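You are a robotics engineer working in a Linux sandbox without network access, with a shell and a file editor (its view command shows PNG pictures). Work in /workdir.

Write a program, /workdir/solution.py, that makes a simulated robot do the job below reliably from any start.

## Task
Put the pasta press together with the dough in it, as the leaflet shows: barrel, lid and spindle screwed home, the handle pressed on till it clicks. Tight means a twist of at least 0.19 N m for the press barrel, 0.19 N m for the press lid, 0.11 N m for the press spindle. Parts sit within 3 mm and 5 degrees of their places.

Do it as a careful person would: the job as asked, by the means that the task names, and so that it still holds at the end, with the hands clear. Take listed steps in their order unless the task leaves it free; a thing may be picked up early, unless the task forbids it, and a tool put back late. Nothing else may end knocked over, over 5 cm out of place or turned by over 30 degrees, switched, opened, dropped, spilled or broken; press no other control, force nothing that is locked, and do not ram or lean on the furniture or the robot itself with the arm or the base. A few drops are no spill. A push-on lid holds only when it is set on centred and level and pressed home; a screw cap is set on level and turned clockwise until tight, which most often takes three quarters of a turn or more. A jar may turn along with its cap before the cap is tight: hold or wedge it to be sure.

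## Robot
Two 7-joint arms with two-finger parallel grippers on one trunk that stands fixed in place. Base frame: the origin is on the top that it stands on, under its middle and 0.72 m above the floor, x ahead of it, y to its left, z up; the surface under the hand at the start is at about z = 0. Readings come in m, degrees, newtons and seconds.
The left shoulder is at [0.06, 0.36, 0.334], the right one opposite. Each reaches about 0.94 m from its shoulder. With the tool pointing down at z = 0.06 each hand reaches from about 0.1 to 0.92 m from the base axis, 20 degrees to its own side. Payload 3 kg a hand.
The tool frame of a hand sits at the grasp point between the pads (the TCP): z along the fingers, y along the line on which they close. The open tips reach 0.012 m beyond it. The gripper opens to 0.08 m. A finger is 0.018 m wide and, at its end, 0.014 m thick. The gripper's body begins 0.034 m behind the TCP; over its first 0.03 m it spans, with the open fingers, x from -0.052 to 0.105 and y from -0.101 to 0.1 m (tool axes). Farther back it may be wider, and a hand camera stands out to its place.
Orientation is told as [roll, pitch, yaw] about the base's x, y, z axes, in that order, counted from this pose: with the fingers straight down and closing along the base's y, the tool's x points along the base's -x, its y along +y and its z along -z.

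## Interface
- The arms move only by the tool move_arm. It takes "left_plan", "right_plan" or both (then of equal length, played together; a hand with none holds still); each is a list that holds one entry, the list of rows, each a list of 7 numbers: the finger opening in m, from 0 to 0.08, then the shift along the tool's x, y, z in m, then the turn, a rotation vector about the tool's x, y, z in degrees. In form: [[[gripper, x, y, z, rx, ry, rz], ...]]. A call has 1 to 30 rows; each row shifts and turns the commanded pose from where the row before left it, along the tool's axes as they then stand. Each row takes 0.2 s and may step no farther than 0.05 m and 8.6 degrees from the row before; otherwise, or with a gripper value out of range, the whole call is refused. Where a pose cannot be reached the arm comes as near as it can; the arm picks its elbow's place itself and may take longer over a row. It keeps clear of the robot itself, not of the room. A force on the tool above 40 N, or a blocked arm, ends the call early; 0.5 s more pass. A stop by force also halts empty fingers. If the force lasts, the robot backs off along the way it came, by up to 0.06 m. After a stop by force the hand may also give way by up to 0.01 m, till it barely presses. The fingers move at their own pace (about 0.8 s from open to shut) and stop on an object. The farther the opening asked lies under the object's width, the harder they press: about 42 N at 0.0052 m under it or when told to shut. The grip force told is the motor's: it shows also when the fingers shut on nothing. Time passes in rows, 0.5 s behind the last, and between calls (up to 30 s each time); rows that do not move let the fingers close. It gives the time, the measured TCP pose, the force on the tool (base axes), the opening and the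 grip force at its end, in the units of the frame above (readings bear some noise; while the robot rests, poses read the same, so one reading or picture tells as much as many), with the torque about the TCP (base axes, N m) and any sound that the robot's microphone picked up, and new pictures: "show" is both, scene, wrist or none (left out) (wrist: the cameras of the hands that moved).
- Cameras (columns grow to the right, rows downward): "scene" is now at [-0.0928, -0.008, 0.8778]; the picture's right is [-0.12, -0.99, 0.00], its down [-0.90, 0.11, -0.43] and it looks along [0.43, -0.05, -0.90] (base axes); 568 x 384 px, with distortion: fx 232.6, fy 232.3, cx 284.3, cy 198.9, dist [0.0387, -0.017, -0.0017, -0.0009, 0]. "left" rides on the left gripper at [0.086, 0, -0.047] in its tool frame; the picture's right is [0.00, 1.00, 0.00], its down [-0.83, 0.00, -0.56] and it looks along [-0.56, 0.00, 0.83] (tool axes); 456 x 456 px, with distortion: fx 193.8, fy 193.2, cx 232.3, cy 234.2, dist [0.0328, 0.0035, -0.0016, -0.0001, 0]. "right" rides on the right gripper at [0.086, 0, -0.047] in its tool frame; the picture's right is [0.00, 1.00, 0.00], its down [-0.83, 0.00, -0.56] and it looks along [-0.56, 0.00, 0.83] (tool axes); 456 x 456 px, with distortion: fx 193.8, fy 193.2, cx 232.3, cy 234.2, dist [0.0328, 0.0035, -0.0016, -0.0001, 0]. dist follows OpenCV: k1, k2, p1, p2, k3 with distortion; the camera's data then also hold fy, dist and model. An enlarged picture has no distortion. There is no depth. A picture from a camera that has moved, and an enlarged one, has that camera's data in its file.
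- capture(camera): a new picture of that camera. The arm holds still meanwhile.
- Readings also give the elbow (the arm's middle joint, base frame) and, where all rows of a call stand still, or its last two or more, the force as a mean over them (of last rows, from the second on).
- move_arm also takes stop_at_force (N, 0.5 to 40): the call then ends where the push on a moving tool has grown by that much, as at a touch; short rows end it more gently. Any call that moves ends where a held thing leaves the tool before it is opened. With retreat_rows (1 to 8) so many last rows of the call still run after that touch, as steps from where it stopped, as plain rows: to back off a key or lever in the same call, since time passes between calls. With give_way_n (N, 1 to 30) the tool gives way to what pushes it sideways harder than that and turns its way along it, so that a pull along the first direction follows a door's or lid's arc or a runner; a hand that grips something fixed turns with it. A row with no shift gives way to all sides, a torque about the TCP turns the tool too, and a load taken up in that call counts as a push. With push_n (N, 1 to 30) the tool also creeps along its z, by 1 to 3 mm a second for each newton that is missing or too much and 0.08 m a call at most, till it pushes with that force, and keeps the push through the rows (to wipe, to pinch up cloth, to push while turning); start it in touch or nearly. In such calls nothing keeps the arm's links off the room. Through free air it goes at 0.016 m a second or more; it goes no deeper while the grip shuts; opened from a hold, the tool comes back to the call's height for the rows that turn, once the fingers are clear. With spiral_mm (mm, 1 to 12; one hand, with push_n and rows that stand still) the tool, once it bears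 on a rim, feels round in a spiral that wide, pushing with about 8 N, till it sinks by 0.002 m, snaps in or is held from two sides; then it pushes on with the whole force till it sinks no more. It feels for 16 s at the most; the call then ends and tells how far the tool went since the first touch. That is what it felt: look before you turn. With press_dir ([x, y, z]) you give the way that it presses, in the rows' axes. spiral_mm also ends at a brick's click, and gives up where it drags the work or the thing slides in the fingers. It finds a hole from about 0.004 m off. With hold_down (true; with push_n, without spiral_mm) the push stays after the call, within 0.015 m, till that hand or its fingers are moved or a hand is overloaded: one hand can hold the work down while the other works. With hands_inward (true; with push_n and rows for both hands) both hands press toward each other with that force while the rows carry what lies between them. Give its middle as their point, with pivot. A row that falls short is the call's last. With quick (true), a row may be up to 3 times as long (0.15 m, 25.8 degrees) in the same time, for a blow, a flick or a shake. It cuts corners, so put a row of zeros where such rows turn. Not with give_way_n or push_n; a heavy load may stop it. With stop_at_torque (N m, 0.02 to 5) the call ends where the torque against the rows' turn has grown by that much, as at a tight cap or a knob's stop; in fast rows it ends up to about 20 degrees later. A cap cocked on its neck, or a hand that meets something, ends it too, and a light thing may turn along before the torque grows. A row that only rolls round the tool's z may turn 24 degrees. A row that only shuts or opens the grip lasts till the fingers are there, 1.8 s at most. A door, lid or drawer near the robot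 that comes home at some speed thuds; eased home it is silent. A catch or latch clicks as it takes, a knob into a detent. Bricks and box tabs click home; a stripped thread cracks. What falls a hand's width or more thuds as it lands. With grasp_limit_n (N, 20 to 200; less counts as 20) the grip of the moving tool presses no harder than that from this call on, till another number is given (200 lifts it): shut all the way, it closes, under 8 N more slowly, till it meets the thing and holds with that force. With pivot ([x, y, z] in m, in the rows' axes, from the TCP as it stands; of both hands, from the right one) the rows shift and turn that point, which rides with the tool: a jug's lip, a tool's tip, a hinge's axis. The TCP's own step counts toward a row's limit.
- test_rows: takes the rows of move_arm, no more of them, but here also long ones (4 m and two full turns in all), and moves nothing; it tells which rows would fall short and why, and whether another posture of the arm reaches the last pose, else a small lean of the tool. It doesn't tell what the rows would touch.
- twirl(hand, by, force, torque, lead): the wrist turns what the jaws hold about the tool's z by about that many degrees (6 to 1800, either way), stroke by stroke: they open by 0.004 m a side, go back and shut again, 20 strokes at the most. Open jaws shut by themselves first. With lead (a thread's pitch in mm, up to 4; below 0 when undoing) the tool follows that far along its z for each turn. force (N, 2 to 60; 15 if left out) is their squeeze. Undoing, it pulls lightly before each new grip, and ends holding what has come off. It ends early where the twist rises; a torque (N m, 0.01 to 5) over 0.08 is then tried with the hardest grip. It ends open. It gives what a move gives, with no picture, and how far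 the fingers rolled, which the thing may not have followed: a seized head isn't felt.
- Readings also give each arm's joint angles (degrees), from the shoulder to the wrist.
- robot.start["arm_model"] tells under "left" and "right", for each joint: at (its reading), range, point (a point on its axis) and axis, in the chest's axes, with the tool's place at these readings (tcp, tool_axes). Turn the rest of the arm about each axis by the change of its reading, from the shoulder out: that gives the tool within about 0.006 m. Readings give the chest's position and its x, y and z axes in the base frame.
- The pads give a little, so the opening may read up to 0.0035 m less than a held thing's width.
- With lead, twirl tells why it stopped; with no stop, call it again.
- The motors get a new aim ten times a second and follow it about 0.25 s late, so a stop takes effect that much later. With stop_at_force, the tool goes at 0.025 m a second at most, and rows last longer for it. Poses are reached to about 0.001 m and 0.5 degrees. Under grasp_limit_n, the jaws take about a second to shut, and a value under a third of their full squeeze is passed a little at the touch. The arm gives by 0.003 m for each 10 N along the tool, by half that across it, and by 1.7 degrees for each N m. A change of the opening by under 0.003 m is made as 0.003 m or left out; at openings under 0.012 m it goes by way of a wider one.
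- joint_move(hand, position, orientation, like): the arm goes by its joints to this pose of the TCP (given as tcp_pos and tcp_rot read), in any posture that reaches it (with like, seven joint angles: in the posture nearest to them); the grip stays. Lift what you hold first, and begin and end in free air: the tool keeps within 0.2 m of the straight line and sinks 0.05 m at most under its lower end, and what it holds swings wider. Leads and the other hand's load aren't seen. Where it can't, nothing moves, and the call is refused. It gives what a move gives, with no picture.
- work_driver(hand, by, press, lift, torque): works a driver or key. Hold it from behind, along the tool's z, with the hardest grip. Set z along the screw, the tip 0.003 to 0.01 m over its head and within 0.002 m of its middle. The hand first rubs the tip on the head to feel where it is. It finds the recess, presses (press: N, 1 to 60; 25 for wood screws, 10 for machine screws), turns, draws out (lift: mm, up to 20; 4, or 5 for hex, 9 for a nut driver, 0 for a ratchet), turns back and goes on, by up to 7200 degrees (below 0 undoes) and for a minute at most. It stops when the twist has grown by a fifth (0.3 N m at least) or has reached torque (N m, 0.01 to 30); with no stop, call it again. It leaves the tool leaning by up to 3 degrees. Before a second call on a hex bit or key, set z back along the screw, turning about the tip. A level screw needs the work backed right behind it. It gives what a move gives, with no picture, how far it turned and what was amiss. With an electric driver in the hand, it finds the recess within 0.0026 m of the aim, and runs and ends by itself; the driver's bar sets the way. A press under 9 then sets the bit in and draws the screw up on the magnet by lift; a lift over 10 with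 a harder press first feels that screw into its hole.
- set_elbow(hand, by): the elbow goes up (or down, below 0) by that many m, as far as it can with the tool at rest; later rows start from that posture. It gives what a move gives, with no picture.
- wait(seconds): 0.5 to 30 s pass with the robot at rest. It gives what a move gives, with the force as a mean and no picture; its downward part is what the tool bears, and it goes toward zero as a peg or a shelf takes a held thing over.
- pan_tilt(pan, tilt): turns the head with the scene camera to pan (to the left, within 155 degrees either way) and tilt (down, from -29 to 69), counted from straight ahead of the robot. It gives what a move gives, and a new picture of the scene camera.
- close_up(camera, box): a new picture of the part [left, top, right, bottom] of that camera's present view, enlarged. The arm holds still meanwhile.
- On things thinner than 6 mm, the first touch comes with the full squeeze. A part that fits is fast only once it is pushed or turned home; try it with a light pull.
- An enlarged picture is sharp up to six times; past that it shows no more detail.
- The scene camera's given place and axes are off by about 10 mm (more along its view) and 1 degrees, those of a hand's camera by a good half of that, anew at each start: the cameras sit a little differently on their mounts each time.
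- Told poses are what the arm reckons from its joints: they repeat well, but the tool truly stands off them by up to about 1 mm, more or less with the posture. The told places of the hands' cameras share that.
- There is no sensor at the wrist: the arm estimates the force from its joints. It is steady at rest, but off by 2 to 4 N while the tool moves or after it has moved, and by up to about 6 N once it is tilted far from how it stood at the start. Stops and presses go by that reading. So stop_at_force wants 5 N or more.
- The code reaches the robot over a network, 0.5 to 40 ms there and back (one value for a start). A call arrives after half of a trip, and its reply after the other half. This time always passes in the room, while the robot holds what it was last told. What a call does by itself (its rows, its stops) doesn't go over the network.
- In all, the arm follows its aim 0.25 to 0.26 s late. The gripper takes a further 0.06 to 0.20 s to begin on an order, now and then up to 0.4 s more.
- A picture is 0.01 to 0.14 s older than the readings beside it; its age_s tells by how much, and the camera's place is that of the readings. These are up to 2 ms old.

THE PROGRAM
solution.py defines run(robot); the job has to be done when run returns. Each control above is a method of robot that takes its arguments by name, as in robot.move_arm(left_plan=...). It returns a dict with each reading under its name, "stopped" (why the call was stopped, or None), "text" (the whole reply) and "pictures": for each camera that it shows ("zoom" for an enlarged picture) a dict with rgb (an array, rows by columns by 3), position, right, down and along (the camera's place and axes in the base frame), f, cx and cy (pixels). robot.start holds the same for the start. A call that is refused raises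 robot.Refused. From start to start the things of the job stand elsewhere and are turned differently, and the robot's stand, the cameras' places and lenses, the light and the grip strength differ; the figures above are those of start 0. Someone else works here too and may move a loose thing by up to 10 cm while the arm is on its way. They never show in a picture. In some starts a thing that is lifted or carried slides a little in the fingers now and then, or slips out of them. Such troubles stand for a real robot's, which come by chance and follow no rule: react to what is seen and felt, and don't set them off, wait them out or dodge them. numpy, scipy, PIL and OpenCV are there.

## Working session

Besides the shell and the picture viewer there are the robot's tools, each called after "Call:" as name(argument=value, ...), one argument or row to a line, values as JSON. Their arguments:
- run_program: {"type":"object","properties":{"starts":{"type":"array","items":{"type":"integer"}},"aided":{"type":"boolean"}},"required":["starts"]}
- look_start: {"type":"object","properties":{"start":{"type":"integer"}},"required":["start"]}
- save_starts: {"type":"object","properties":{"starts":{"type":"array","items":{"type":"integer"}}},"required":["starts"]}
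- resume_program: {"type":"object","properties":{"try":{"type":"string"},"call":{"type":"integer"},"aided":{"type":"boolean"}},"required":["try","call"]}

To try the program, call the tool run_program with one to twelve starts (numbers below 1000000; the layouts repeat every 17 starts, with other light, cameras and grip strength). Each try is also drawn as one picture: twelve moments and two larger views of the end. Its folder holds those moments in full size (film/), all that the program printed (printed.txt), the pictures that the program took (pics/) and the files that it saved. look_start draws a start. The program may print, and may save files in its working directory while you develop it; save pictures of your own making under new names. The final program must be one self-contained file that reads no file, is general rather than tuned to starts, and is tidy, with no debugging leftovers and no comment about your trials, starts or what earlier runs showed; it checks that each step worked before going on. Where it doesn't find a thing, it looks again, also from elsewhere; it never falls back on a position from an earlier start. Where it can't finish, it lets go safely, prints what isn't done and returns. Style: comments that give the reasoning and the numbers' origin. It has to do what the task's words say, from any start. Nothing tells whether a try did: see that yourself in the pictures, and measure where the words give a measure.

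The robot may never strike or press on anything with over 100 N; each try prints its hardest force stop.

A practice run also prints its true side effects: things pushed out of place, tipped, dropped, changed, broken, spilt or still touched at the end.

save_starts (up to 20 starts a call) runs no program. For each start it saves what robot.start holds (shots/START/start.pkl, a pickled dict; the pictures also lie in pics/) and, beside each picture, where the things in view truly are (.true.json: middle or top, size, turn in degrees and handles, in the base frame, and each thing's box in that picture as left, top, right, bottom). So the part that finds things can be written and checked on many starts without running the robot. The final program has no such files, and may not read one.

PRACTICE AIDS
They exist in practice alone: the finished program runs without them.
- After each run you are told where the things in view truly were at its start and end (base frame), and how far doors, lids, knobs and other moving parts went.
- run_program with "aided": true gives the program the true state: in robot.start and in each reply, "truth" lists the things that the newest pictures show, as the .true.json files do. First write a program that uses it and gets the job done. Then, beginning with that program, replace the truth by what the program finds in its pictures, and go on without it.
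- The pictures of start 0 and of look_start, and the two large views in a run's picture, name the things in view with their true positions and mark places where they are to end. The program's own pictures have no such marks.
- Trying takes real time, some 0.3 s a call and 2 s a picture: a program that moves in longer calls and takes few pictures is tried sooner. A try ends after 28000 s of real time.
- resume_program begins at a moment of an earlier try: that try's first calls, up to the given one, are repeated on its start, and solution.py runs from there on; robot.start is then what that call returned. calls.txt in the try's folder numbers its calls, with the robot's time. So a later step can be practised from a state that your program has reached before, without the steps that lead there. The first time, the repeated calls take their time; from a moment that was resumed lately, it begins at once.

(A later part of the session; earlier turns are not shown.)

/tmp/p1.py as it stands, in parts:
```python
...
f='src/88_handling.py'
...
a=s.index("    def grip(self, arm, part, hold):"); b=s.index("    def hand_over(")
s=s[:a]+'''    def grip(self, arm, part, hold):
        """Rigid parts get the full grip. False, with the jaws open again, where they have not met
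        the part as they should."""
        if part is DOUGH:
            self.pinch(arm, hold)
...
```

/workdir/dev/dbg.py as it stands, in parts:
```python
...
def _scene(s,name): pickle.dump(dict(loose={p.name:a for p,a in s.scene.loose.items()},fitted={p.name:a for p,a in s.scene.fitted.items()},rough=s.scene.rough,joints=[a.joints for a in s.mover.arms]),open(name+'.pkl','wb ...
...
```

Call:
run_program(
  starts=[0,1,2,3,4,5,6,7,8],
  aided=true,
)

```text
start 0: the program ran to its end; ended at 8 s after 4 calls; force stops 0; side effects: none; picture: runs/062_start0/film.png
truly, at the start (base frame, m): pasta press stand middle [0.389, -0.037, 0.055], turned -11.0 degrees; bronze pasta die middle [0.307, 0.162, 0.008], turned 10.0 degrees; pasta dough middle [0.444, 0.216, 0.025], turned -94.0 degrees; press piston middle [0.247, 0.04, 0.013], turned 76.0 degrees; press barrel middle [0.184, 0.125, 0.026], turned 20.0 degrees; press lid middle [0.218, -0.228, 0.017], turned 100.0 degrees; press spindle middle [0.505, -0.192, 0.011], turned 117.0 degrees; press handle middle [0.179, -0.098, 0.01], turned 156.0 degrees; pasta press leaflet middle [0.643, 0.084, 0.118], turned -92.0 degrees; dough board middle [0.42, 0.16, 0.005], turned -86.0 degrees; drying rod middle [0.345, 0.269, 0.017], turned -90.0 degrees; drying rod middle [0.35, 0.309, 0.017], turned -90.0 degrees; spindle holder middle [0.36, -0.18, 0.018], turned -90.0 degrees; drying rod middle [0.348, 0.349, 0.017], turned -90.0 degrees; drying rod middle [0.355, 0.389, 0.017], turned -90.0 degrees; rod rest middle [0.35, 0.388, 0.01], turned -90.0 degrees
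truly, at the end (base frame, m): pasta press stand middle [0.389, -0.037, 0.055], turned -11.0 degrees; bronze pasta die middle [0.307, 0.162, 0.008], turned 10.0 degrees; pasta dough middle [0.444, 0.216, 0.025], turned -94.0 degrees; press piston middle [0.247, 0.04, 0.013], turned 76.0 degrees; press barrel middle [0.184, 0.125, 0.026], turned 20.0 degrees; press lid middle [0.218, -0.228, 0.017], turned 100.0 degrees; press spindle middle [0.505, -0.192, 0.011], turned 117.0 degrees; press handle middle [0.179, -0.098, 0.01], turned 156.0 degrees; pasta press leaflet middle [0.643, 0.084, 0.118], turned -92.0 degrees; dough board middle [0.42, 0.16, 0.005], turned -86.0 degrees; drying rod middle [0.345, 0.269, 0.017], turned -90.0 degrees; drying rod middle [0.35, 0.309, 0.017], turned -90.0 degrees; spindle holder middle [0.36, -0.18, 0.018], turned -90.0 degrees; drying rod middle [0.348, 0.349, 0.017], turned -90.0 degrees; drying rod middle [0.355, 0.389, 0.017], turned -90.0 degrees; window handle middle [0.829, -0.194, 0.607], turned to 0.0 degrees (shut 0.0, open 90.0)
truly, parts that move: window handle turns from 0 (shut) to 90 (open) degrees: 0 at the start, 0 to 0 on the way, 0 at the end

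start 1: the program ran to its end; ended at 7 s after 4 calls; force stops 0; side effects: none; picture: runs/062_start1/film.png
truly, at the start (base frame, m): pasta press stand middle [0.413, 0.015, 0.055], turned -175.0 degrees; bronze pasta die middle [0.127, 0.097, 0.008], turned 121.0 degrees; pasta dough middle [0.456, -0.104, 0.025], turned 119.0 degrees; press piston middle [0.102, -0.008, 0.013], turned 5.0 degrees; press barrel middle [0.267, 0.146, 0.026], turned 98.0 degrees; press lid middle [0.233, -0.218, 0.017], turned -118.0 degrees; press spindle middle [0.183, -0.174, 0.011], turned -83.0 degrees; press handle middle [0.132, -0.095, 0.01], turned -169.0 degrees; pasta press leaflet middle [0.654, 0.042, 0.118], turned -90.0 degrees; drip pan middle [0.428, -0.39, 0.013], turned -90.0 degrees; spindle holder middle [0.36, -0.18, 0.018], turned -90.0 degrees; notched rail middle [0.322, -0.39, 0.036], turned -90.0 degrees; dough board middle [0.42, 0.16, 0.005], turned -86.0 degrees; notched rail middle [0.267, -0.39, 0.036], turned -90.0 degrees
truly, at the end (base frame, m): pasta press stand middle [0.413, 0.015, 0.055], turned -175.0 degrees; bronze pasta die middle [0.127, 0.097, 0.008], turned 121.0 degrees; pasta dough middle [0.456, -0.104, 0.025], turned 119.0 degrees; press piston middle [0.102, -0.008, 0.013], turned 5.0 degrees; press barrel middle [0.267, 0.146, 0.026], turned 98.0 degrees; press lid middle [0.233, -0.218, 0.017], turned -118.0 degrees; press spindle middle [0.183, -0.174, 0.011], turned -83.0 degrees; press handle middle [0.132, -0.095, 0.01], turned -169.0 degrees; pasta press leaflet middle [0.654, 0.042, 0.118], turned -90.0 degrees; drip pan middle [0.428, -0.39, 0.013], turned -90.0 degrees; spindle holder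 middle [0.36, -0.18, 0.018], turned -90.0 degrees; window handle middle [0.829, -0.194, 0.607], turned to 0.0 degrees (shut 0.0, open 90.0); notched rail middle [0.322, -0.39, 0.036], turned -90.0 degrees; dough board middle [0.42, 0.16, 0.005], turned -86.0 degrees; notched rail middle [0.267, -0.39, 0.036], turned -90.0 degrees
truly, parts that move: window handle turns from 0 (shut) to 90 (open) degrees: 0 at the start, 0 to 0 on the way, 0 at the end

start 2: the program ran to its end; ended at 8 s after 4 calls; force stops 0; side effects: none; picture: runs/062_start2/film.png
truly, at the start (base frame, m): pasta press stand middle [0.385, -0.088, 0.055], turned -3.0 degrees; bronze pasta die middle [0.247, -0.211, 0.008], turned 175.0 degrees; pasta dough middle [0.272, 0.025, 0.025], turned 173.0 degrees; press piston middle [0.161, -0.266, 0.013], turned -140.0 degrees; press barrel middle [0.182, -0.027, 0.026], turned 180.0 degrees; press lid middle [0.258, -0.29, 0.017], turned -119.0 degrees; press spindle middle [0.425, -0.228, 0.01], turned 174.0 degrees; press handle middle [0.1, -0.173, 0.01], turned 18.0 degrees; pasta press leaflet middle [0.635, -0.105, 0.118], turned -87.0 degrees; dough board middle [0.42, 0.06, 0.005], turned -86.0 degrees; spindle holder middle [0.36, -0.28, 0.018], turned -90.0 degrees; drying rod middle [0.345, 0.169, 0.017], turned -90.0 degrees; drying rod middle [0.35, 0.209, 0.017], turned -90.0 degrees; drying rod middle [0.348, 0.249, 0.017], turned -90.0 degrees; notched rail middle [0.322, -0.49, 0.036], turned -90.0 degrees; drip pan middle [0.428, -0.49, 0.013], turned -90.0 degrees
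truly, at the end (base frame, m): pasta press stand middle [0.385, -0.088, 0.055], turned -3.0 degrees; bronze pasta die middle [0.247, -0.211, 0.008], turned 175.0 degrees; pasta dough middle [0.272, 0.025, 0.025], turned 173.0 degrees; press piston middle [0.161, -0.266, 0.013], turned -140.0 degrees; press barrel middle [0.182, -0.027, 0.026], turned 180.0 degrees; press lid middle [0.258, -0.29, 0.017], turned -119.0 degrees; press spindle middle [0.425, -0.228, 0.01], turned 174.0 degrees; press handle middle [0.1, -0.173, 0.01], turned 18.0 degrees; pasta press leaflet middle [0.635, -0.105, 0.118], turned -87.0 degrees; dough board middle [0.42, 0.06, 0.005], turned -86.0 degrees; spindle holder middle [0.36, -0.28, 0.018], turned -90.0 degrees; drying rod middle [0.345, 0.169, 0.017], turned -90.0 degrees; drying rod middle [0.35, 0.209, 0.017], turned -90.0 degrees; drying rod middle [0.348, 0.249, 0.017], turned -90.0 degrees; rack handle middle [0.209, -0.43, 0.045], turned 0.0 degrees; notched rail middle [0.322, -0.49, 0.036], turned -90.0 degrees
truly, parts that move: window handle turns from 0 (shut) to 90 (open) degrees: 0 at the start, 0 to 0 on the way, 0 at the end

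start 3: the program ran to its end; ended at 8 s after 4 calls; force stops 0; side effects: none; picture: runs/062_start3/film.png
truly, at the start (base frame, m): pasta press stand middle [0.353, 0.007, 0.055], turned -93.0 degrees; bronze pasta die middle [0.27, -0.211, 0.008], turned 174.0 degrees; pasta dough middle [0.471, 0.093, 0.025], turned -87.0 degrees; press piston middle [0.229, 0.083, 0.013], turned 67.0 degrees; press barrel middle [0.108, 0.083, 0.026], turned -52.0 degrees; press lid middle [0.199, -0.219, 0.017], turned -75.0 degrees; press spindle middle [0.453, -0.055, 0.016], turned -36.0 degrees; press handle middle [0.14, -0.064, 0.01], turned 8.0 degrees; drying rod middle [0.35, 0.309, 0.017], turned -90.0 degrees; drying rod middle [0.348, 0.349, 0.017], turned -90.0 degrees; drying rod middle [0.355, 0.389, 0.017], turned -90.0 degrees; drying rod middle [0.345, 0.269, 0.017], turned -90.0 degrees; rod rest middle [0.35, 0.388, 0.01], turned -90.0 degrees; drying rod middle [0.351, 0.429, 0.017], turned -90.0 degrees; drying rod middle [0.346, 0.469, 0.017], turned -90.0 degrees; dough board middle [0.42, 0.16, 0.005], turned -86.0 degrees
truly, at the end (base frame, m): pasta press stand middle [0.353, 0.007, 0.055], turned -93.0 degrees; bronze pasta die middle [0.27, -0.211, 0.008], turned 174.0 degrees; pasta dough middle [0.471, 0.093, 0.025], turned -87.0 degrees; press piston middle [0.229, 0.083, 0.013], turned 67.0 degrees; press barrel middle [0.108, 0.083, 0.026], turned -52.0 degrees; press lid middle [0.199, -0.219, 0.017], turned -75.0 degrees; press spindle middle [0.453, -0.055, 0.016], turned -36.0 degrees; press handle middle [0.14, -0.064, 0.01], turned 8.0 degrees; drying rod middle [0.35, 0.309, 0.017], turned -90.0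 degrees; drying rod middle [0.348, 0.349, 0.017], turned -90.0 degrees; drying rod middle [0.355, 0.389, 0.017], turned -90.0 degrees; drying rod middle [0.345, 0.269, 0.017], turned -90.0 degrees; rod rest middle [0.35, 0.388, 0.01], turned -90.0 degrees; drying rod middle [0.351, 0.429, 0.017], turned -90.0 degrees; drying rod middle [0.346, 0.469, 0.017], turned -90.0 degrees; dough board middle [0.42, 0.16, 0.005], turned -86.0 degrees
truly, parts that move: window handle turns from 0 (shut) to 90 (open) degrees: 0 at the start, 0 to 0 on the way, 0 at the end

start 4: the program ran to its end; ended at 8 s after 4 calls; force stops 0; side effects: none; picture: runs/062_start4/film.png
truly, at the start (base frame, m): pasta press stand middle [0.315, 0.084, 0.055], turned -90.0 degrees; bronze pasta die middle [0.191, 0.17, 0.008], turned 145.0 degrees; pasta dough middle [0.473, 0.118, 0.025], turned 101.0 degrees; press piston middle [0.449, -0.029, 0.013], turned 153.0 degrees; press barrel middle [0.143, 0.071, 0.026], turned 123.0 degrees; press lid middle [0.265, 0.278, 0.017], turned -47.0 degrees; press spindle middle [0.471, -0.112, 0.011], turned 49.0 degrees; press handle middle [0.231, -0.092, 0.01], turned -61.0 degrees; dough board middle [0.42, 0.26, 0.005], turned -86.0 degrees; pasta press leaflet middle [0.657, 0.092, 0.118], turned -91.0 degrees; drying rod middle [0.345, 0.369, 0.017], turned -90.0 degrees; drip pan middle [0.428, -0.29, 0.013], turned -90.0 degrees; drying rod middle [0.35, 0.409, 0.017], turned -90.0 degrees; drying rod middle [0.348, 0.449, 0.017], turned -90.0 degrees; notched rail middle [0.322, -0.29, 0.036], turned -90.0 degrees; drying rod middle [0.355, 0.489, 0.017], turned -90.0 degrees
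truly, at the end (base frame, m): pasta press stand middle [0.315, 0.084, 0.055], turned -90.0 degrees; bronze pasta die middle [0.191, 0.17, 0.008], turned 145.0 degrees; pasta dough middle [0.473, 0.118, 0.025], turned 101.0 degrees; press piston middle [0.449, -0.029, 0.013], turned 153.0 degrees; press barrel middle [0.143, 0.071, 0.026], turned 123.0 degrees; press lid middle [0.265, 0.278, 0.017], turned -47.0 degrees; press spindle middle [0.471, -0.112, 0.011], turned 49.0 degrees; press handle middle [0.231, -0.092, 0.01], turned -61.0 degrees; window handle middle [0.829, -0.094, 0.607], turned to 0.0 degrees (shut 0.0, open 90.0); dough board middle [0.42, 0.26, 0.005], turned -86.0 degrees; pasta press leaflet middle [0.657, 0.092, 0.118], turned -91.0 degrees; drying rod middle [0.345, 0.369, 0.017], turned -90.0 degrees; drip pan middle [0.428, -0.29, 0.013], turned -90.0 degrees; drying rod middle [0.35, 0.409, 0.017], turned -90.0 degrees; drying rod middle [0.348, 0.449, 0.017], turned -90.0 degrees; notched rail middle [0.322, -0.29, 0.036], turned -90.0 degrees
truly, parts that move: window handle turns from 0 (shut) to 90 (open) degrees: 0 at the start, 0 to 0 on the way, 0 at the end

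start 5: the program ran to its end; ended at 8 s after 4 calls; force stops 0; side effects: none; picture: runs/062_start5/film.png
truly, at the start (base frame, m): pasta press stand middle [0.401, -0.011, 0.055], turned -153.0 degrees; bronze pasta die middle [0.172, 0.139, 0.008], turned -144.0 degrees; pasta dough middle [0.302, 0.203, 0.025], turned -61.0 degrees; press piston middle [0.135, -0.092, 0.013], turned 92.0 degrees; press barrel middle [0.159, 0.02, 0.026], turned 1.0 degrees; press lid middle [0.063, -0.133, 0.017], turned -94.0 degrees; press spindle middle [0.256, 0.092, 0.011], turned 142.0 degrees; press handle middle [0.25, -0.063, 0.01], turned 93.0 degrees; pasta press leaflet middle [0.647, 0.005, 0.118], turned -91.0 degrees; drying rod middle [0.355, 0.389, 0.017], turned -90.0 degrees; drying rod middle [0.351, 0.429, 0.017], turned -90.0 degrees; drying rod middle [0.346, 0.469, 0.017], turned -90.0 degrees; drying rod middle [0.353, 0.509, 0.017], turned -90.0 degrees; drying rod middle [0.348, 0.349, 0.017], turned -90.0 degrees; rod rest middle [0.35, 0.388, 0.01], turned -90.0 degrees; drying rod middle [0.35, 0.309, 0.017], turned -90.0 degrees
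truly, at the end (base frame, m): pasta press stand middle [0.401, -0.011, 0.055], turned -153.0 degrees; bronze pasta die middle [0.172, 0.139, 0.008], turned -144.0 degrees; pasta dough middle [0.302, 0.203, 0.025], turned -61.0 degrees; press piston middle [0.135, -0.092, 0.013], turned 92.0 degrees; press barrel middle [0.159, 0.02, 0.026], turned 1.0 degrees; press lid middle [0.063, -0.133, 0.017], turned -94.0 degrees; press spindle middle [0.256, 0.092, 0.011], turned 142.0 degrees; press handle middle [0.25, -0.063, 0.01], turned 93.0 degrees; pasta press leaflet middle [0.647, 0.005, 0.118], turned -91.0 degrees; drying rod middle [0.355, 0.389, 0.017], turned -90.0 degrees; drying rod middle [0.351, 0.429, 0.017], turned -90.0 degrees; drying rod middle [0.346, 0.469, 0.017], turned -90.0 degrees; drying rod middle [0.353, 0.509, 0.017], turned -90.0 degrees; drying rod middle [0.348, 0.349, 0.017], turned -90.0 degrees; rod rest middle [0.35, 0.388, 0.01], turned -90.0 degrees; drying rod middle [0.35, 0.309, 0.017], turned -90.0 degrees
truly, parts that move: window handle turns from 0 (shut) to 90 (open) degrees: 0 at the start, 0 to 0 on the way, 0 at the end

start 6: the program ran to its end; ended at 8 s after 4 calls; force stops 0; side effects: none; picture: runs/062_start6/film.png
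truly, at the start (base frame, m): pasta press stand middle [0.407, -0.504, 0.055], turned 7.0 degrees; bronze pasta die middle [0.196, -0.362, 0.008], turned -153.0 degrees; pasta dough middle [0.406, -0.378, 0.017], turned -150.0 degrees; press piston middle [0.267, -0.59, 0.013], turned -103.0 degrees; press barrel middle [0.192, -0.278, 0.026], turned 176.0 degrees; press lid middle [0.281, -0.669, 0.017], turned 103.0 degrees; press spindle middle [0.169, -0.625, 0.01], turned -110.0 degrees; press handle middle [0.188, -0.486, 0.01], turned 170.0 degrees; rack handle middle [0.209, -0.78, 0.045], turned 0.0 degrees; rack handle middle [0.209, -0.9, 0.045], turned 0.0 degrees; notched rail middle [0.267, -0.84, 0.036], turned -90.0 degrees; drying rod middle [0.355, -0.061, 0.017], turned -90.0 degrees; drying rod middle [0.351, -0.021, 0.017], turned -90.0 degrees; drying rod middle [0.346, 0.019, 0.017], turned -90.0 degrees; drying rod middle [0.348, -0.101, 0.017], turned -90.0 degrees; drying rod middle [0.353, 0.059, 0.017], turned -90.0 degrees
truly, at the end (base frame, m): pasta press stand middle [0.407, -0.504, 0.055], turned 7.0 degrees; bronze pasta die middle [0.196, -0.362, 0.008], turned -153.0 degrees; pasta dough middle [0.406, -0.378, 0.017], turned -150.0 degrees; press piston middle [0.267, -0.59, 0.013], turned -103.0 degrees; press barrel middle [0.192, -0.278, 0.026], turned 176.0 degrees; press lid middle [0.281, -0.669, 0.017], turned 103.0 degrees; press spindle middle [0.169, -0.625, 0.01], turned -110.0 degrees; press handle middle [0.188, -0.486, 0.01], turned 170.0 degrees; rack handle middle [0.209, -0.78, 0.045], turned 0.0 degrees; rack handle middle [0.209, -0.9, 0.045], turned 0.0 degrees; notched rail middle [0.267, -0.84,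 0.036], turned -90.0 degrees; drying rod middle [0.355, -0.061, 0.017], turned -90.0 degrees; drying rod middle [0.351, -0.021, 0.017], turned -90.0 degrees; drying rod middle [0.346, 0.019, 0.017], turned -90.0 degrees; drying rod middle [0.348, -0.101, 0.017], turned -90.0 degrees; drying rod middle [0.353, 0.059, 0.017], turned -90.0 degrees

start 7: the program ran to its end; ended at 8 s after 4 calls; force stops 0; side effects: none; picture: runs/062_start7/film.png
truly, at the start (base frame, m): pasta press stand middle [0.36, -0.01, 0.055], turned -90.0 degrees; bronze pasta die middle [0.061, 0.075, 0.008], turned 148.0 degrees; pasta dough middle [0.483, 0.108, 0.017], turned 13.0 degrees; press piston middle [0.209, 0.131, 0.013], turned 161.0 degrees; press barrel middle [0.169, -0.063, 0.026], turned -56.0 degrees; press lid middle [0.247, -0.199, 0.017], turned -6.0 degrees; press spindle middle [0.483, -0.019, 0.011], turned 163.0 degrees; press handle middle [0.321, 0.173, 0.01], turned -129.0 degrees; pasta press leaflet middle [0.652, 0.074, 0.118], turned -88.0 degrees; dough board middle [0.435, 0.187, 0.005], turned -77.0 degrees; spindle holder middle [0.36, -0.18, 0.018], turned -90.0 degrees; drying rod middle [0.345, 0.269, 0.017], turned -90.0 degrees; drying rod middle [0.35, 0.309, 0.017], turned -90.0 degrees; drying rod middle [0.348, 0.349, 0.017], turned -90.0 degrees; drip pan middle [0.428, -0.39, 0.013], turned -90.0 degrees
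truly, at the end (base frame, m): pasta press stand middle [0.36, -0.01, 0.055], turned -90.0 degrees; bronze pasta die middle [0.061, 0.075, 0.008], turned 148.0 degrees; pasta dough middle [0.483, 0.108, 0.017], turned 13.0 degrees; press piston middle [0.209, 0.131, 0.013], turned 161.0 degrees; press barrel middle [0.169, -0.063, 0.026], turned -56.0 degrees; press lid middle [0.247, -0.199, 0.017], turned -6.0 degrees; press spindle middle [0.483, -0.019, 0.011], turned 163.0 degrees; press handle middle [0.321, 0.173, 0.01], turned -129.0 degrees; window handle middle [0.829, -0.194, 0.607], turned to 0.0 degrees (shut 0.0, open 90.0); pasta press leaflet middle [0.652, 0.074, 0.118], turned -88.0 degrees; dough board middle [0.435, 0.187, 0.005], turned -77.0 degrees; spindle holder middle [0.36, -0.18, 0.018], turned -90.0 degrees; drying rod middle [0.345, 0.269, 0.017], turned -90.0 degrees; drying rod middle [0.35, 0.309, 0.017], turned -90.0 degrees; drying rod middle [0.348, 0.349, 0.017], turned -90.0 degrees; drip pan middle [0.428, -0.39, 0.013], turned -90.0 degrees
truly, parts that move: window handle turns from 0 (shut) to 90 (open) degrees: 0 at the start, 0 to 0 on the way, 0 at the end

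start 8: the program ran to its end; ended at 8 s after 4 calls; force stops 0; side effects: none; picture: runs/062_start8/film.png
truly, at the start (base frame, m): pasta press stand middle [0.36, -0.085, 0.055], turned 180.0 degrees; bronze pasta die middle [0.304, 0.069, 0.008], turned -113.0 degrees; pasta dough middle [0.433, -0.201, 0.025], turned -29.0 degrees; press piston middle [0.178, 0.096, 0.013], turned 12.0 degrees; press barrel middle [0.144, 0.006, 0.026], turned -163.0 degrees; press lid middle [0.261, -0.306, 0.017], turned -29.0 degrees; press spindle middle [0.077, -0.122, 0.01], turned 157.0 degrees; press handle middle [0.187, -0.183, 0.01], turned -178.0 degrees; pasta press leaflet middle [0.609, -0.138, 0.118], turned -91.0 degrees; notched rail middle [0.322, -0.49, 0.036], turned -90.0 degrees; drip pan middle [0.428, -0.49, 0.013], turned -90.0 degrees; notched rail middle [0.267, -0.49, 0.036], turned -90.0 degrees; spindle holder middle [0.36, -0.28, 0.018], turned -90.0 degrees; rail holder middle [0.265, -0.49, 0.01], turned -90.0 degrees; dough board middle [0.42, 0.06, 0.005], turned -86.0 degrees
truly, at the end (base frame, m): pasta press stand middle [0.36, -0.085, 0.055], turned 180.0 degrees; bronze pasta die middle [0.304, 0.069, 0.008], turned -113.0 degrees; pasta dough middle [0.433, -0.201, 0.025], turned -29.0 degrees; press piston middle [0.178, 0.096, 0.013], turned 12.0 degrees; press barrel middle [0.144, 0.006, 0.026], turned -163.0 degrees; press lid middle [0.261, -0.306, 0.017], turned -29.0 degrees; press spindle middle [0.077, -0.122, 0.01], turned 157.0 degrees; press handle middle [0.187, -0.183, 0.01], turned -178.0 degrees; pasta press leaflet middle [0.609, -0.138, 0.118], turned -91.0 degrees; notched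 rail middle [0.322, -0.49, 0.036], turned -90.0 degrees; drip pan middle [0.428, -0.49, 0.013], turned -90.0 degrees; notched rail middle [0.267, -0.49, 0.036], turned -90.0 degrees; spindle holder middle [0.36, -0.28, 0.018], turned -90.0 degrees; rack handle middle [0.209, -0.55, 0.045], turned 0.0 degrees; rail holder middle [0.265, -0.49, 0.01], turned -90.0 degrees; dough board middle [0.42, 0.06, 0.005], turned -86.0 degrees
truly, parts that move: window handle turns from 0 (shut) to 90 (open) degrees: 0 at the start, 0 to 0 on the way, 0 at the end
```

Call:
run_program(
  starts=[9,10,11,12,13,14,15,16],
  aided=true,
)

```text
start 9: the program ran to its end; ended at 8 s after 4 calls; force stops 0; side effects: none; picture: runs/063_start9/film.png
truly, at the start (base frame, m): pasta press stand middle [0.355, -0.122, 0.055], turned -97.0 degrees; bronze pasta die middle [0.116, -0.082, 0.008], turned 179.0 degrees; pasta dough middle [0.504, 0.034, 0.021], turned 79.0 degrees; press piston middle [0.28, 0.048, 0.013], turned 179.0 degrees; press barrel middle [0.189, 0.063, 0.026], turned -3.0 degrees; press lid middle [0.167, -0.241, 0.017], turned -64.0 degrees; press spindle middle [0.226, -0.061, 0.01], turned -148.0 degrees; press handle middle [0.48, -0.131, 0.01], turned -96.0 degrees; pasta press leaflet middle [0.641, -0.155, 0.118], turned -91.0 degrees; spindle holder middle [0.36, -0.28, 0.018], turned -90.0 degrees; drip pan middle [0.428, -0.49, 0.013], turned -90.0 degrees; dough board middle [0.418, 0.03, 0.005], turned -94.0 degrees; drying rod middle [0.35, 0.209, 0.017], turned -90.0 degrees; drying rod middle [0.345, 0.169, 0.017], turned -90.0 degrees; drying rod middle [0.348, 0.249, 0.017], turned -90.0 degrees; notched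 rail middle [0.322, -0.49, 0.036], turned -90.0 degrees
truly, at the end (base frame, m): pasta press stand middle [0.355, -0.122, 0.055], turned -97.0 degrees; bronze pasta die middle [0.116, -0.082, 0.008], turned 179.0 degrees; pasta dough middle [0.504, 0.034, 0.021], turned 79.0 degrees; press piston middle [0.28, 0.048, 0.013], turned 179.0 degrees; press barrel middle [0.189, 0.063, 0.026], turned -3.0 degrees; press lid middle [0.167, -0.241, 0.017], turned -64.0 degrees; press spindle middle [0.226, -0.061, 0.01], turned -148.0 degrees; press handle middle [0.48, -0.131, 0.01], turned -96.0 degrees; pasta press leaflet middle [0.641, -0.155, 0.118], turned -91.0 degrees; spindle holder middle [0.36, -0.28, 0.018], turned -90.0 degrees; drip pan middle [0.428, -0.49, 0.013], turned -90.0 degrees; dough board middle [0.418, 0.03, 0.005], turned -94.0 degrees; window handle middle [0.829, -0.294, 0.607], turned to 0.0 degrees (shut 0.0, open 90.0); drying rod middle [0.35, 0.209, 0.017], turned -90.0 degrees; drying rod middle [0.345, 0.169, 0.017], turned -90.0 degrees; drying rod middle [0.348, 0.249, 0.017], turned -90.0 degrees
truly, parts that move: window handle turns from 0 (shut) to 90 (open) degrees: 0 at the start, 0 to 0 on the way, 0 at the end

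start 10: the program ran to its end; ended at 8 s after 4 calls; force stops 0; side effects: none; picture: runs/063_start10/film.png
truly, at the start (base frame, m): pasta press stand middle [0.406, -0.051, 0.055], turned -8.0 degrees; bronze pasta die middle [0.205, -0.112, 0.008], turned 55.0 degrees; pasta dough middle [0.141, -0.063, 0.025], turned -74.0 degrees; press piston middle [0.291, 0.192, 0.013], turned 112.0 degrees; press barrel middle [0.15, 0.203, 0.026], turned 144.0 degrees; press lid middle [0.185, -0.219, 0.017], turned 76.0 degrees; press spindle middle [0.284, -0.214, 0.011], turned -22.0 degrees; press handle middle [0.203, 0.079, 0.01], turned 151.0 degrees; pasta press leaflet middle [0.654, -0.004, 0.118], turned -91.0 degrees; drip pan middle [0.428, -0.39, 0.013], turned -90.0 degrees; notched rail middle [0.322, -0.39, 0.036], turned -90.0 degrees; spindle holder middle [0.36, -0.18, 0.018], turned -90.0 degrees; notched rail middle [0.267, -0.39, 0.036], turned -90.0 degrees; rack handle middle [0.209, -0.33, 0.045], turned 0.0 degrees; rail holder middle [0.265, -0.39, 0.01], turned -90.0 degrees; dough board middle [0.42, 0.16, 0.005], turned -86.0 degrees
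truly, at the end (base frame, m): pasta press stand middle [0.406, -0.051, 0.055], turned -8.0 degrees; bronze pasta die middle [0.205, -0.112, 0.008], turned 55.0 degrees; pasta dough middle [0.141, -0.063, 0.025], turned -74.0 degrees; press piston middle [0.291, 0.192, 0.013], turned 112.0 degrees; press barrel middle [0.15, 0.203, 0.026], turned 144.0 degrees; press lid middle [0.185, -0.219, 0.017], turned 76.0 degrees; press spindle middle [0.284, -0.214, 0.011], turned -22.0 degrees; press handle middle [0.203, 0.079, 0.01], turned 151.0 degrees; pasta press leaflet middle [0.654, -0.004, 0.118], turned -91.0 degrees; drip pan middle [0.428, -0.39, 0.013], turned -90.0 degrees; notched rail middle [0.322, -0.39, 0.036], turned -90.0 degrees; spindle holder middle [0.36, -0.18, 0.018], turned -90.0 degrees; notched rail middle [0.267, -0.39, 0.036], turned -90.0 degrees; rack handle middle [0.209, -0.33, 0.045], turned 0.0 degrees; rail holder middle [0.265, -0.39, 0.01], turned -90.0 degrees; dough board middle [0.42, 0.16, 0.005], turned -86.0 degrees
truly, parts that move: window handle turns from 0 (shut) to 90 (open) degrees: 0 at the start, 0 to 0 on the way, 0 at the end

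start 11: the program ran to its end; ended at 7 s after 4 calls; force stops 0; side effects: none; picture: runs/063_start11/film.png
truly, at the start (base frame, m): pasta press stand middle [0.41, -0.016, 0.055], turned 17.0 degrees; bronze pasta die middle [0.311, 0.132, 0.008], turned 132.0 degrees; pasta dough middle [0.385, 0.212, 0.025], turned -48.0 degrees; press piston middle [0.185, 0.216, 0.013], turned -79.0 degrees; press barrel middle [0.224, 0.106, 0.026], turned -102.0 degrees; press lid middle [0.173, -0.083, 0.017], turned 135.0 degrees; press spindle middle [0.192, -0.179, 0.011], turned 78.0 degrees; press handle middle [0.268, -0.034, 0.01], turned 86.0 degrees; pasta press leaflet middle [0.651, 0.002, 0.118], turned -89.0 degrees; drying rod middle [0.35, 0.309, 0.017], turned -90.0 degrees; drying rod middle [0.348, 0.349, 0.017], turned -90.0 degrees; drying rod middle [0.345, 0.269, 0.017], turned -90.0 degrees; drying rod middle [0.355, 0.389, 0.017], turned -90.0 degrees; dough board middle [0.42, 0.16, 0.005], turned -86.0 degrees; rod rest middle [0.35, 0.388, 0.01], turned -90.0 degrees; drying rod middle [0.351, 0.429, 0.017], turned -90.0 degrees
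truly, at the end (base frame, m): pasta press stand middle [0.41, -0.016, 0.055], turned 17.0 degrees; bronze pasta die middle [0.311, 0.132, 0.008], turned 132.0 degrees; pasta dough middle [0.385, 0.212, 0.025], turned -48.0 degrees; press piston middle [0.185, 0.216, 0.013], turned -79.0 degrees; press barrel middle [0.224, 0.106, 0.026], turned -102.0 degrees; press lid middle [0.173, -0.083, 0.017], turned 135.0 degrees; press spindle middle [0.192, -0.179, 0.011], turned 78.0 degrees; press handle middle [0.268, -0.034, 0.01], turned 86.0 degrees; window handle middle [0.829, -0.194, 0.607], turned to 0.0 degrees (shut 0.0, open 90.0); pasta press leaflet middle [0.651, 0.002, 0.118], turned -89.0 degrees; drying rod middle [0.35, 0.309, 0.017], turned -90.0 degrees; drying rod middle [0.348, 0.349, 0.017], turned -90.0 degrees; drying rod middle [0.345, 0.269, 0.017], turned -90.0 degrees; drying rod middle [0.355, 0.389, 0.017], turned -90.0 degrees; dough board middle [0.42, 0.16, 0.005], turned -86.0 degrees; rod rest middle [0.35, 0.388, 0.01], turned -90.0 degrees
truly, parts that move: window handle turns from 0 (shut) to 90 (open) degrees: 0 at the start, 0 to 0 on the way, 0 at the end

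start 12: the program ran to its end; ended at 8 s after 4 calls; force stops 0; side effects: none; picture: runs/063_start12/film.png
truly, at the start (base frame, m): pasta press stand middle [0.417, 0.072, 0.055], turned -99.0 degrees; bronze pasta die middle [0.25, 0.272, 0.008], turned -176.0 degrees; pasta dough middle [0.314, 0.234, 0.025], turned 91.0 degrees; press piston middle [0.244, -0.106, 0.013], turned -110.0 degrees; press barrel middle [0.07, 0.219, 0.026], turned -153.0 degrees; press lid middle [0.272, 0.133, 0.017], turned 119.0 degrees; press spindle middle [0.272, -0.006, 0.011], turned -28.0 degrees; press handle middle [0.126, -0.022, 0.01], turned -43.0 degrees; skewer rack leaflet middle [0.649, -0.58, 0.118], turned -90.0 degrees; drip pan middle [0.428, -0.29, 0.013], turned -90.0 degrees; drying rod middle [0.355, 0.489, 0.017], turned -90.0 degrees; drying rod middle [0.348, 0.449, 0.017], turned -90.0 degrees; drying rod middle [0.351, 0.529, 0.017], turned -90.0 degrees; drying rod middle [0.35, 0.409, 0.017], turned -90.0 degrees; rod rest middle [0.35, 0.488, 0.01], turned -90.0 degrees; drying rod middle [0.346, 0.569, 0.017], turned -90.0 degrees
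truly, at the end (base frame, m): pasta press stand middle [0.417, 0.072, 0.055], turned -99.0 degrees; bronze pasta die middle [0.25, 0.272, 0.008], turned -176.0 degrees; pasta dough middle [0.314, 0.234, 0.025], turned 91.0 degrees; press piston middle [0.244, -0.106, 0.013], turned -110.0 degrees; press barrel middle [0.07, 0.219, 0.026], turned -153.0 degrees; press lid middle [0.272, 0.133, 0.017], turned 119.0 degrees; press spindle middle [0.272, -0.006, 0.011], turned -28.0 degrees; press handle middle [0.126, -0.022, 0.01], turned -43.0 degrees; skewer rack leaflet middle [0.649, -0.58, 0.118], turned -90.0 degrees; drip pan middle [0.428, -0.29, 0.013], turned -90.0 degrees; drying rod middle [0.355, 0.489, 0.017], turned -90.0 degrees; drying rod middle [0.348, 0.449, 0.017], turned -90.0 degrees; drying rod middle [0.351, 0.529, 0.017], turned -90.0 degrees; drying rod middle [0.35, 0.409, 0.017], turned -90.0 degrees; rod rest middle [0.35, 0.488, 0.01], turned -90.0 degrees; drying rod middle [0.346, 0.569, 0.017], turned -90.0 degrees

start 13: the program ran to its end; ended at 8 s after 4 calls; force stops 0; side effects: none; picture: runs/063_start13/film.png
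truly, at the start (base frame, m): pasta press stand middle [0.354, -0.019, 0.055], turned -91.0 degrees; bronze pasta die middle [0.153, 0.187, 0.008], turned 7.0 degrees; pasta dough middle [0.482, -0.146, 0.025], turned -127.0 degrees; press piston middle [0.235, -0.017, 0.013], turned 66.0 degrees; press barrel middle [0.288, 0.178, 0.026], turned 68.0 degrees; press lid middle [0.182, -0.124, 0.017], turned -110.0 degrees; press spindle middle [0.471, -0.001, 0.01], turned 125.0 degrees; press handle middle [0.136, 0.037, 0.01], turned -62.0 degrees; dough board middle [0.42, 0.16, 0.005], turned -86.0 degrees; drying rod middle [0.345, 0.269, 0.017], turned -90.0 degrees; drying rod middle [0.35, 0.309, 0.017], turned -90.0 degrees; drying rod middle [0.348, 0.349, 0.017], turned -90.0 degrees; drying rod middle [0.355, 0.389, 0.017], turned -90.0 degrees; rod rest middle [0.35, 0.388, 0.01], turned -90.0 degrees; pasta press leaflet middle [0.649, -0.01, 0.118], turned -90.0 degrees; drying rod middle [0.351, 0.429, 0.017], turned -90.0 degrees
truly, at the end (base frame, m): pasta press stand middle [0.354, -0.019, 0.055], turned -91.0 degrees; bronze pasta die middle [0.153, 0.187, 0.008], turned 7.0 degrees; pasta dough middle [0.482, -0.146, 0.025], turned -127.0 degrees; press piston middle [0.235, -0.017, 0.013], turned 66.0 degrees; press barrel middle [0.288, 0.178, 0.026], turned 68.0 degrees; press lid middle [0.182, -0.124, 0.017], turned -110.0 degrees; press spindle middle [0.471, -0.001, 0.01], turned 125.0 degrees; press handle middle [0.136, 0.037, 0.01], turned -62.0 degrees; window handle middle [0.829, -0.194, 0.607], turned to 0.0 degrees (shut 0.0, open 90.0); dough board middle [0.42, 0.16, 0.005], turned -86.0 degrees; drying rod middle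 [0.345, 0.269, 0.017], turned -90.0 degrees; drying rod middle [0.35, 0.309, 0.017], turned -90.0 degrees; drying rod middle [0.348, 0.349, 0.017], turned -90.0 degrees; drying rod middle [0.355, 0.389, 0.017], turned -90.0 degrees; rod rest middle [0.35, 0.388, 0.01], turned -90.0 degrees; pasta press leaflet middle [0.649, -0.01, 0.118], turned -90.0 degrees
truly, parts that move: window handle turns from 0 (shut) to 90 (open) degrees: 0 at the start, 0 to 0 on the way, 0 at the end

start 14: the program ran to its end; ended at 8 s after 4 calls; force stops 0; side effects: none; picture: runs/063_start14/film.png
truly, at the start (base frame, m): pasta press stand middle [0.414, 0.008, 0.055], turned -80.0 degrees; bronze pasta die middle [0.28, 0.12, 0.008], turned -169.0 degrees; pasta dough middle [0.219, 0.194, 0.025], turned 19.0 degrees; press piston middle [0.162, 0.133, 0.013], turned -179.0 degrees; press barrel middle [0.136, -0.059, 0.026], turned 88.0 degrees; press lid middle [0.206, -0.219, 0.017], turned -27.0 degrees; press spindle middle [0.459, -0.209, 0.011], turned -168.0 degrees; press handle middle [0.277, -0.018, 0.01], turned -67.0 degrees; pasta press leaflet middle [0.643, 0.096, 0.118], turned -87.0 degrees; spindle holder middle [0.36, -0.18, 0.018], turned -90.0 degrees; drip pan middle [0.428, -0.39, 0.013], turned -90.0 degrees; notched rail middle [0.322, -0.39, 0.036], turned -90.0 degrees; dough board middle [0.42, 0.16, 0.005], turned -86.0 degrees; notched rail middle [0.267, -0.39, 0.036], turned -90.0 degrees
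truly, at the end (base frame, m): pasta press stand middle [0.414, 0.008, 0.055], turned -80.0 degrees; bronze pasta die middle [0.28, 0.12, 0.008], turned -169.0 degrees; pasta dough middle [0.219, 0.194, 0.025], turned 19.0 degrees; press piston middle [0.162, 0.133, 0.013], turned -179.0 degrees; press barrel middle [0.136, -0.059, 0.026], turned 88.0 degrees; press lid middle [0.206, -0.219, 0.017], turned -27.0 degrees; press spindle middle [0.459, -0.209, 0.011], turned -168.0 degrees; press handle middle [0.277, -0.018, 0.01], turned -67.0 degrees; pasta press leaflet middle [0.643, 0.096, 0.118], turned -87.0 degrees; spindle holder middle [0.36, -0.18, 0.018], turned -90.0 degrees; drip pan middle [0.428, -0.39, 0.013], turned -90.0 degrees; window handle middle [0.829, -0.194, 0.607], turned to 0.0 degrees (shut 0.0, open 90.0); notched rail middle [0.322, -0.39, 0.036], turned -90.0 degrees; dough board middle [0.42, 0.16, 0.005], turned -86.0 degrees; notched rail middle [0.267, -0.39, 0.036], turned -90.0 degrees
truly, parts that move: window handle turns from 0 (shut) to 90 (open) degrees: 0 at the start, 0 to 0 on the way, 0 at the end

start 15: the program ran to its end; ended at 8 s after 4 calls; force stops 0; side effects: none; picture: runs/063_start15/film.png
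truly, at the start (base frame, m): pasta press stand middle [0.326, -0.02, 0.055], turned -81.0 degrees; bronze pasta die middle [0.099, 0.044, 0.008], turned 89.0 degrees; pasta dough middle [0.298, 0.134, 0.025], turned 45.0 degrees; press piston middle [0.094, 0.184, 0.013], turned 77.0 degrees; press barrel middle [0.196, 0.143, 0.026], turned 99.0 degrees; press lid middle [0.27, -0.212, 0.017], turned 12.0 degrees; press spindle middle [0.126, -0.178, 0.011], turned 98.0 degrees; press handle middle [0.145, -0.051, 0.01], turned -150.0 degrees; pasta press leaflet middle [0.625, 0.016, 0.118], turned -85.0 degrees; spindle holder middle [0.36, -0.18, 0.018], turned -90.0 degrees; drip pan middle [0.428, -0.39, 0.013], turned -90.0 degrees; dough board middle [0.42, 0.16, 0.005], turned -86.0 degrees; notched rail middle [0.322, -0.39, 0.036], turned -90.0 degrees
truly, at the end (base frame, m): pasta press stand middle [0.326, -0.02, 0.055], turned -81.0 degrees; bronze pasta die middle [0.099, 0.044, 0.008], turned 89.0 degrees; pasta dough middle [0.298, 0.134, 0.025], turned 45.0 degrees; press piston middle [0.094, 0.184, 0.013], turned 77.0 degrees; press barrel middle [0.196, 0.143, 0.026], turned 99.0 degrees; press lid middle [0.27, -0.212, 0.017], turned 12.0 degrees; press spindle middle [0.126, -0.178, 0.011], turned 98.0 degrees; press handle middle [0.145, -0.051, 0.01], turned -150.0 degrees; pasta press leaflet middle [0.625, 0.016, 0.118], turned -85.0 degrees; window handle middle [0.829, -0.194, 0.607], turned to 0.0 degrees (shut 0.0, open 90.0); spindle holder middle [0.36, -0.18, 0.018], turned -90.0 degrees; drip pan middle [0.428, -0.39, 0.013], turned -90.0 degrees; dough board middle [0.42, 0.16, 0.005], turned -86.0 degrees; notched rail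 middle [0.322, -0.39, 0.036], turned -90.0 degrees
truly, parts that move: window handle turns from 0 (shut) to 90 (open) degrees: 0 at the start, 0 to 0 on the way, 0 at the end

start 16: the program ran to its end; ended at 8 s after 4 calls; force stops 0; side effects: none; picture: runs/063_start16/film.png
truly, at the start (base frame, m): pasta press stand middle [0.362, -0.135, 0.055], turned -16.0 degrees; bronze pasta die middle [0.279, 0.091, 0.008], turned 78.0 degrees; pasta dough middle [0.173, 0.096, 0.025], turned -18.0 degrees; press piston middle [0.143, -0.016, 0.013], turned 68.0 degrees; press barrel middle [0.143, -0.123, 0.026], turned 106.0 degrees; press lid middle [0.139, -0.245, 0.017], turned 36.0 degrees; press spindle middle [0.27, 0.019, 0.011], turned 65.0 degrees; press handle middle [0.215, -0.146, 0.01], turned -87.0 degrees; pasta press leaflet middle [0.612, -0.154, 0.118], turned -87.0 degrees; spindle holder middle [0.36, -0.28, 0.018], turned -90.0 degrees; notched rail middle [0.322, -0.49, 0.036], turned -90.0 degrees; drip pan middle [0.428, -0.49, 0.013], turned -90.0 degrees; rack handle middle [0.209, -0.43, 0.045], turned 0.0 degrees; dough board middle [0.42, 0.06, 0.005], turned -86.0 degrees; notched rail middle [0.267, -0.49, 0.036], turned -90.0 degrees; rail holder middle [0.265, -0.49, 0.01], turned -90.0 degrees
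truly, at the end (base frame, m): pasta press stand middle [0.362, -0.135, 0.055], turned -16.0 degrees; bronze pasta die middle [0.279, 0.091, 0.008], turned 78.0 degrees; pasta dough middle [0.173, 0.096, 0.025], turned -18.0 degrees; press piston middle [0.143, -0.016, 0.013], turned 68.0 degrees; press barrel middle [0.143, -0.123, 0.026], turned 106.0 degrees; press lid middle [0.139, -0.245, 0.017], turned 36.0 degrees; press spindle middle [0.27, 0.019, 0.011], turned 65.0 degrees; press handle middle [0.215, -0.146, 0.01], turned -87.0 degrees; pasta press leaflet middle [0.612, -0.154, 0.118], turned -87.0 degrees; spindle holder middle [0.36, -0.28, 0.018], turned -90.0 degrees; notched rail middle [0.322, -0.49, 0.036], turned -90.0 degrees; drip pan middle [0.428, -0.49, 0.013], turned -90.0 degrees; rack handle middle [0.209, -0.43, 0.045], turned 0.0 degrees; dough board middle [0.42, 0.06, 0.005], turned -86.0 degrees; notched rail middle [0.267, -0.49, 0.036], turned -90.0 degrees; rail holder middle [0.265, -0.49, 0.01], turned -90.0 degrees
```

```bash
cd /workdir; cp dev/final_b.py solution.py; ls runs/062_start0/pics; python3 - <<'EOF'
import cv2,glob,numpy as np
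rows=[]
for s in range(17):
    d=glob.glob(f'/workdir/runs/06[23]_start{s}/pics')[0]
    fs=[f for f in sorted(glob.glob(d+'/*_scene.png')) if not f.endswith('000_scene.png')][:3]
    r=np.hstack([cv2.resize(cv2.imread(f),(284,192),interpolation=cv2.INTER_AREA) for f in fs])
    cv2.putText(r,str(s),(4,20),0,.7,(0,255,255),2);rows.append(r)
rows.append(rows[-1]*0)
cv2.imwrite('/tmp/a.png',np.hstack([np.vstack(rows[:9]),np.vstack(rows[9:])]))
EOF
```

```text
000_left.json
000_left.png
000_right.json
000_right.png
000_scene.json
000_scene.png
001_scene.json
001_scene.png
002_scene.json
002_scene.png
003_scene.json
003_scene.png
004_scene.json
004_scene.png
```

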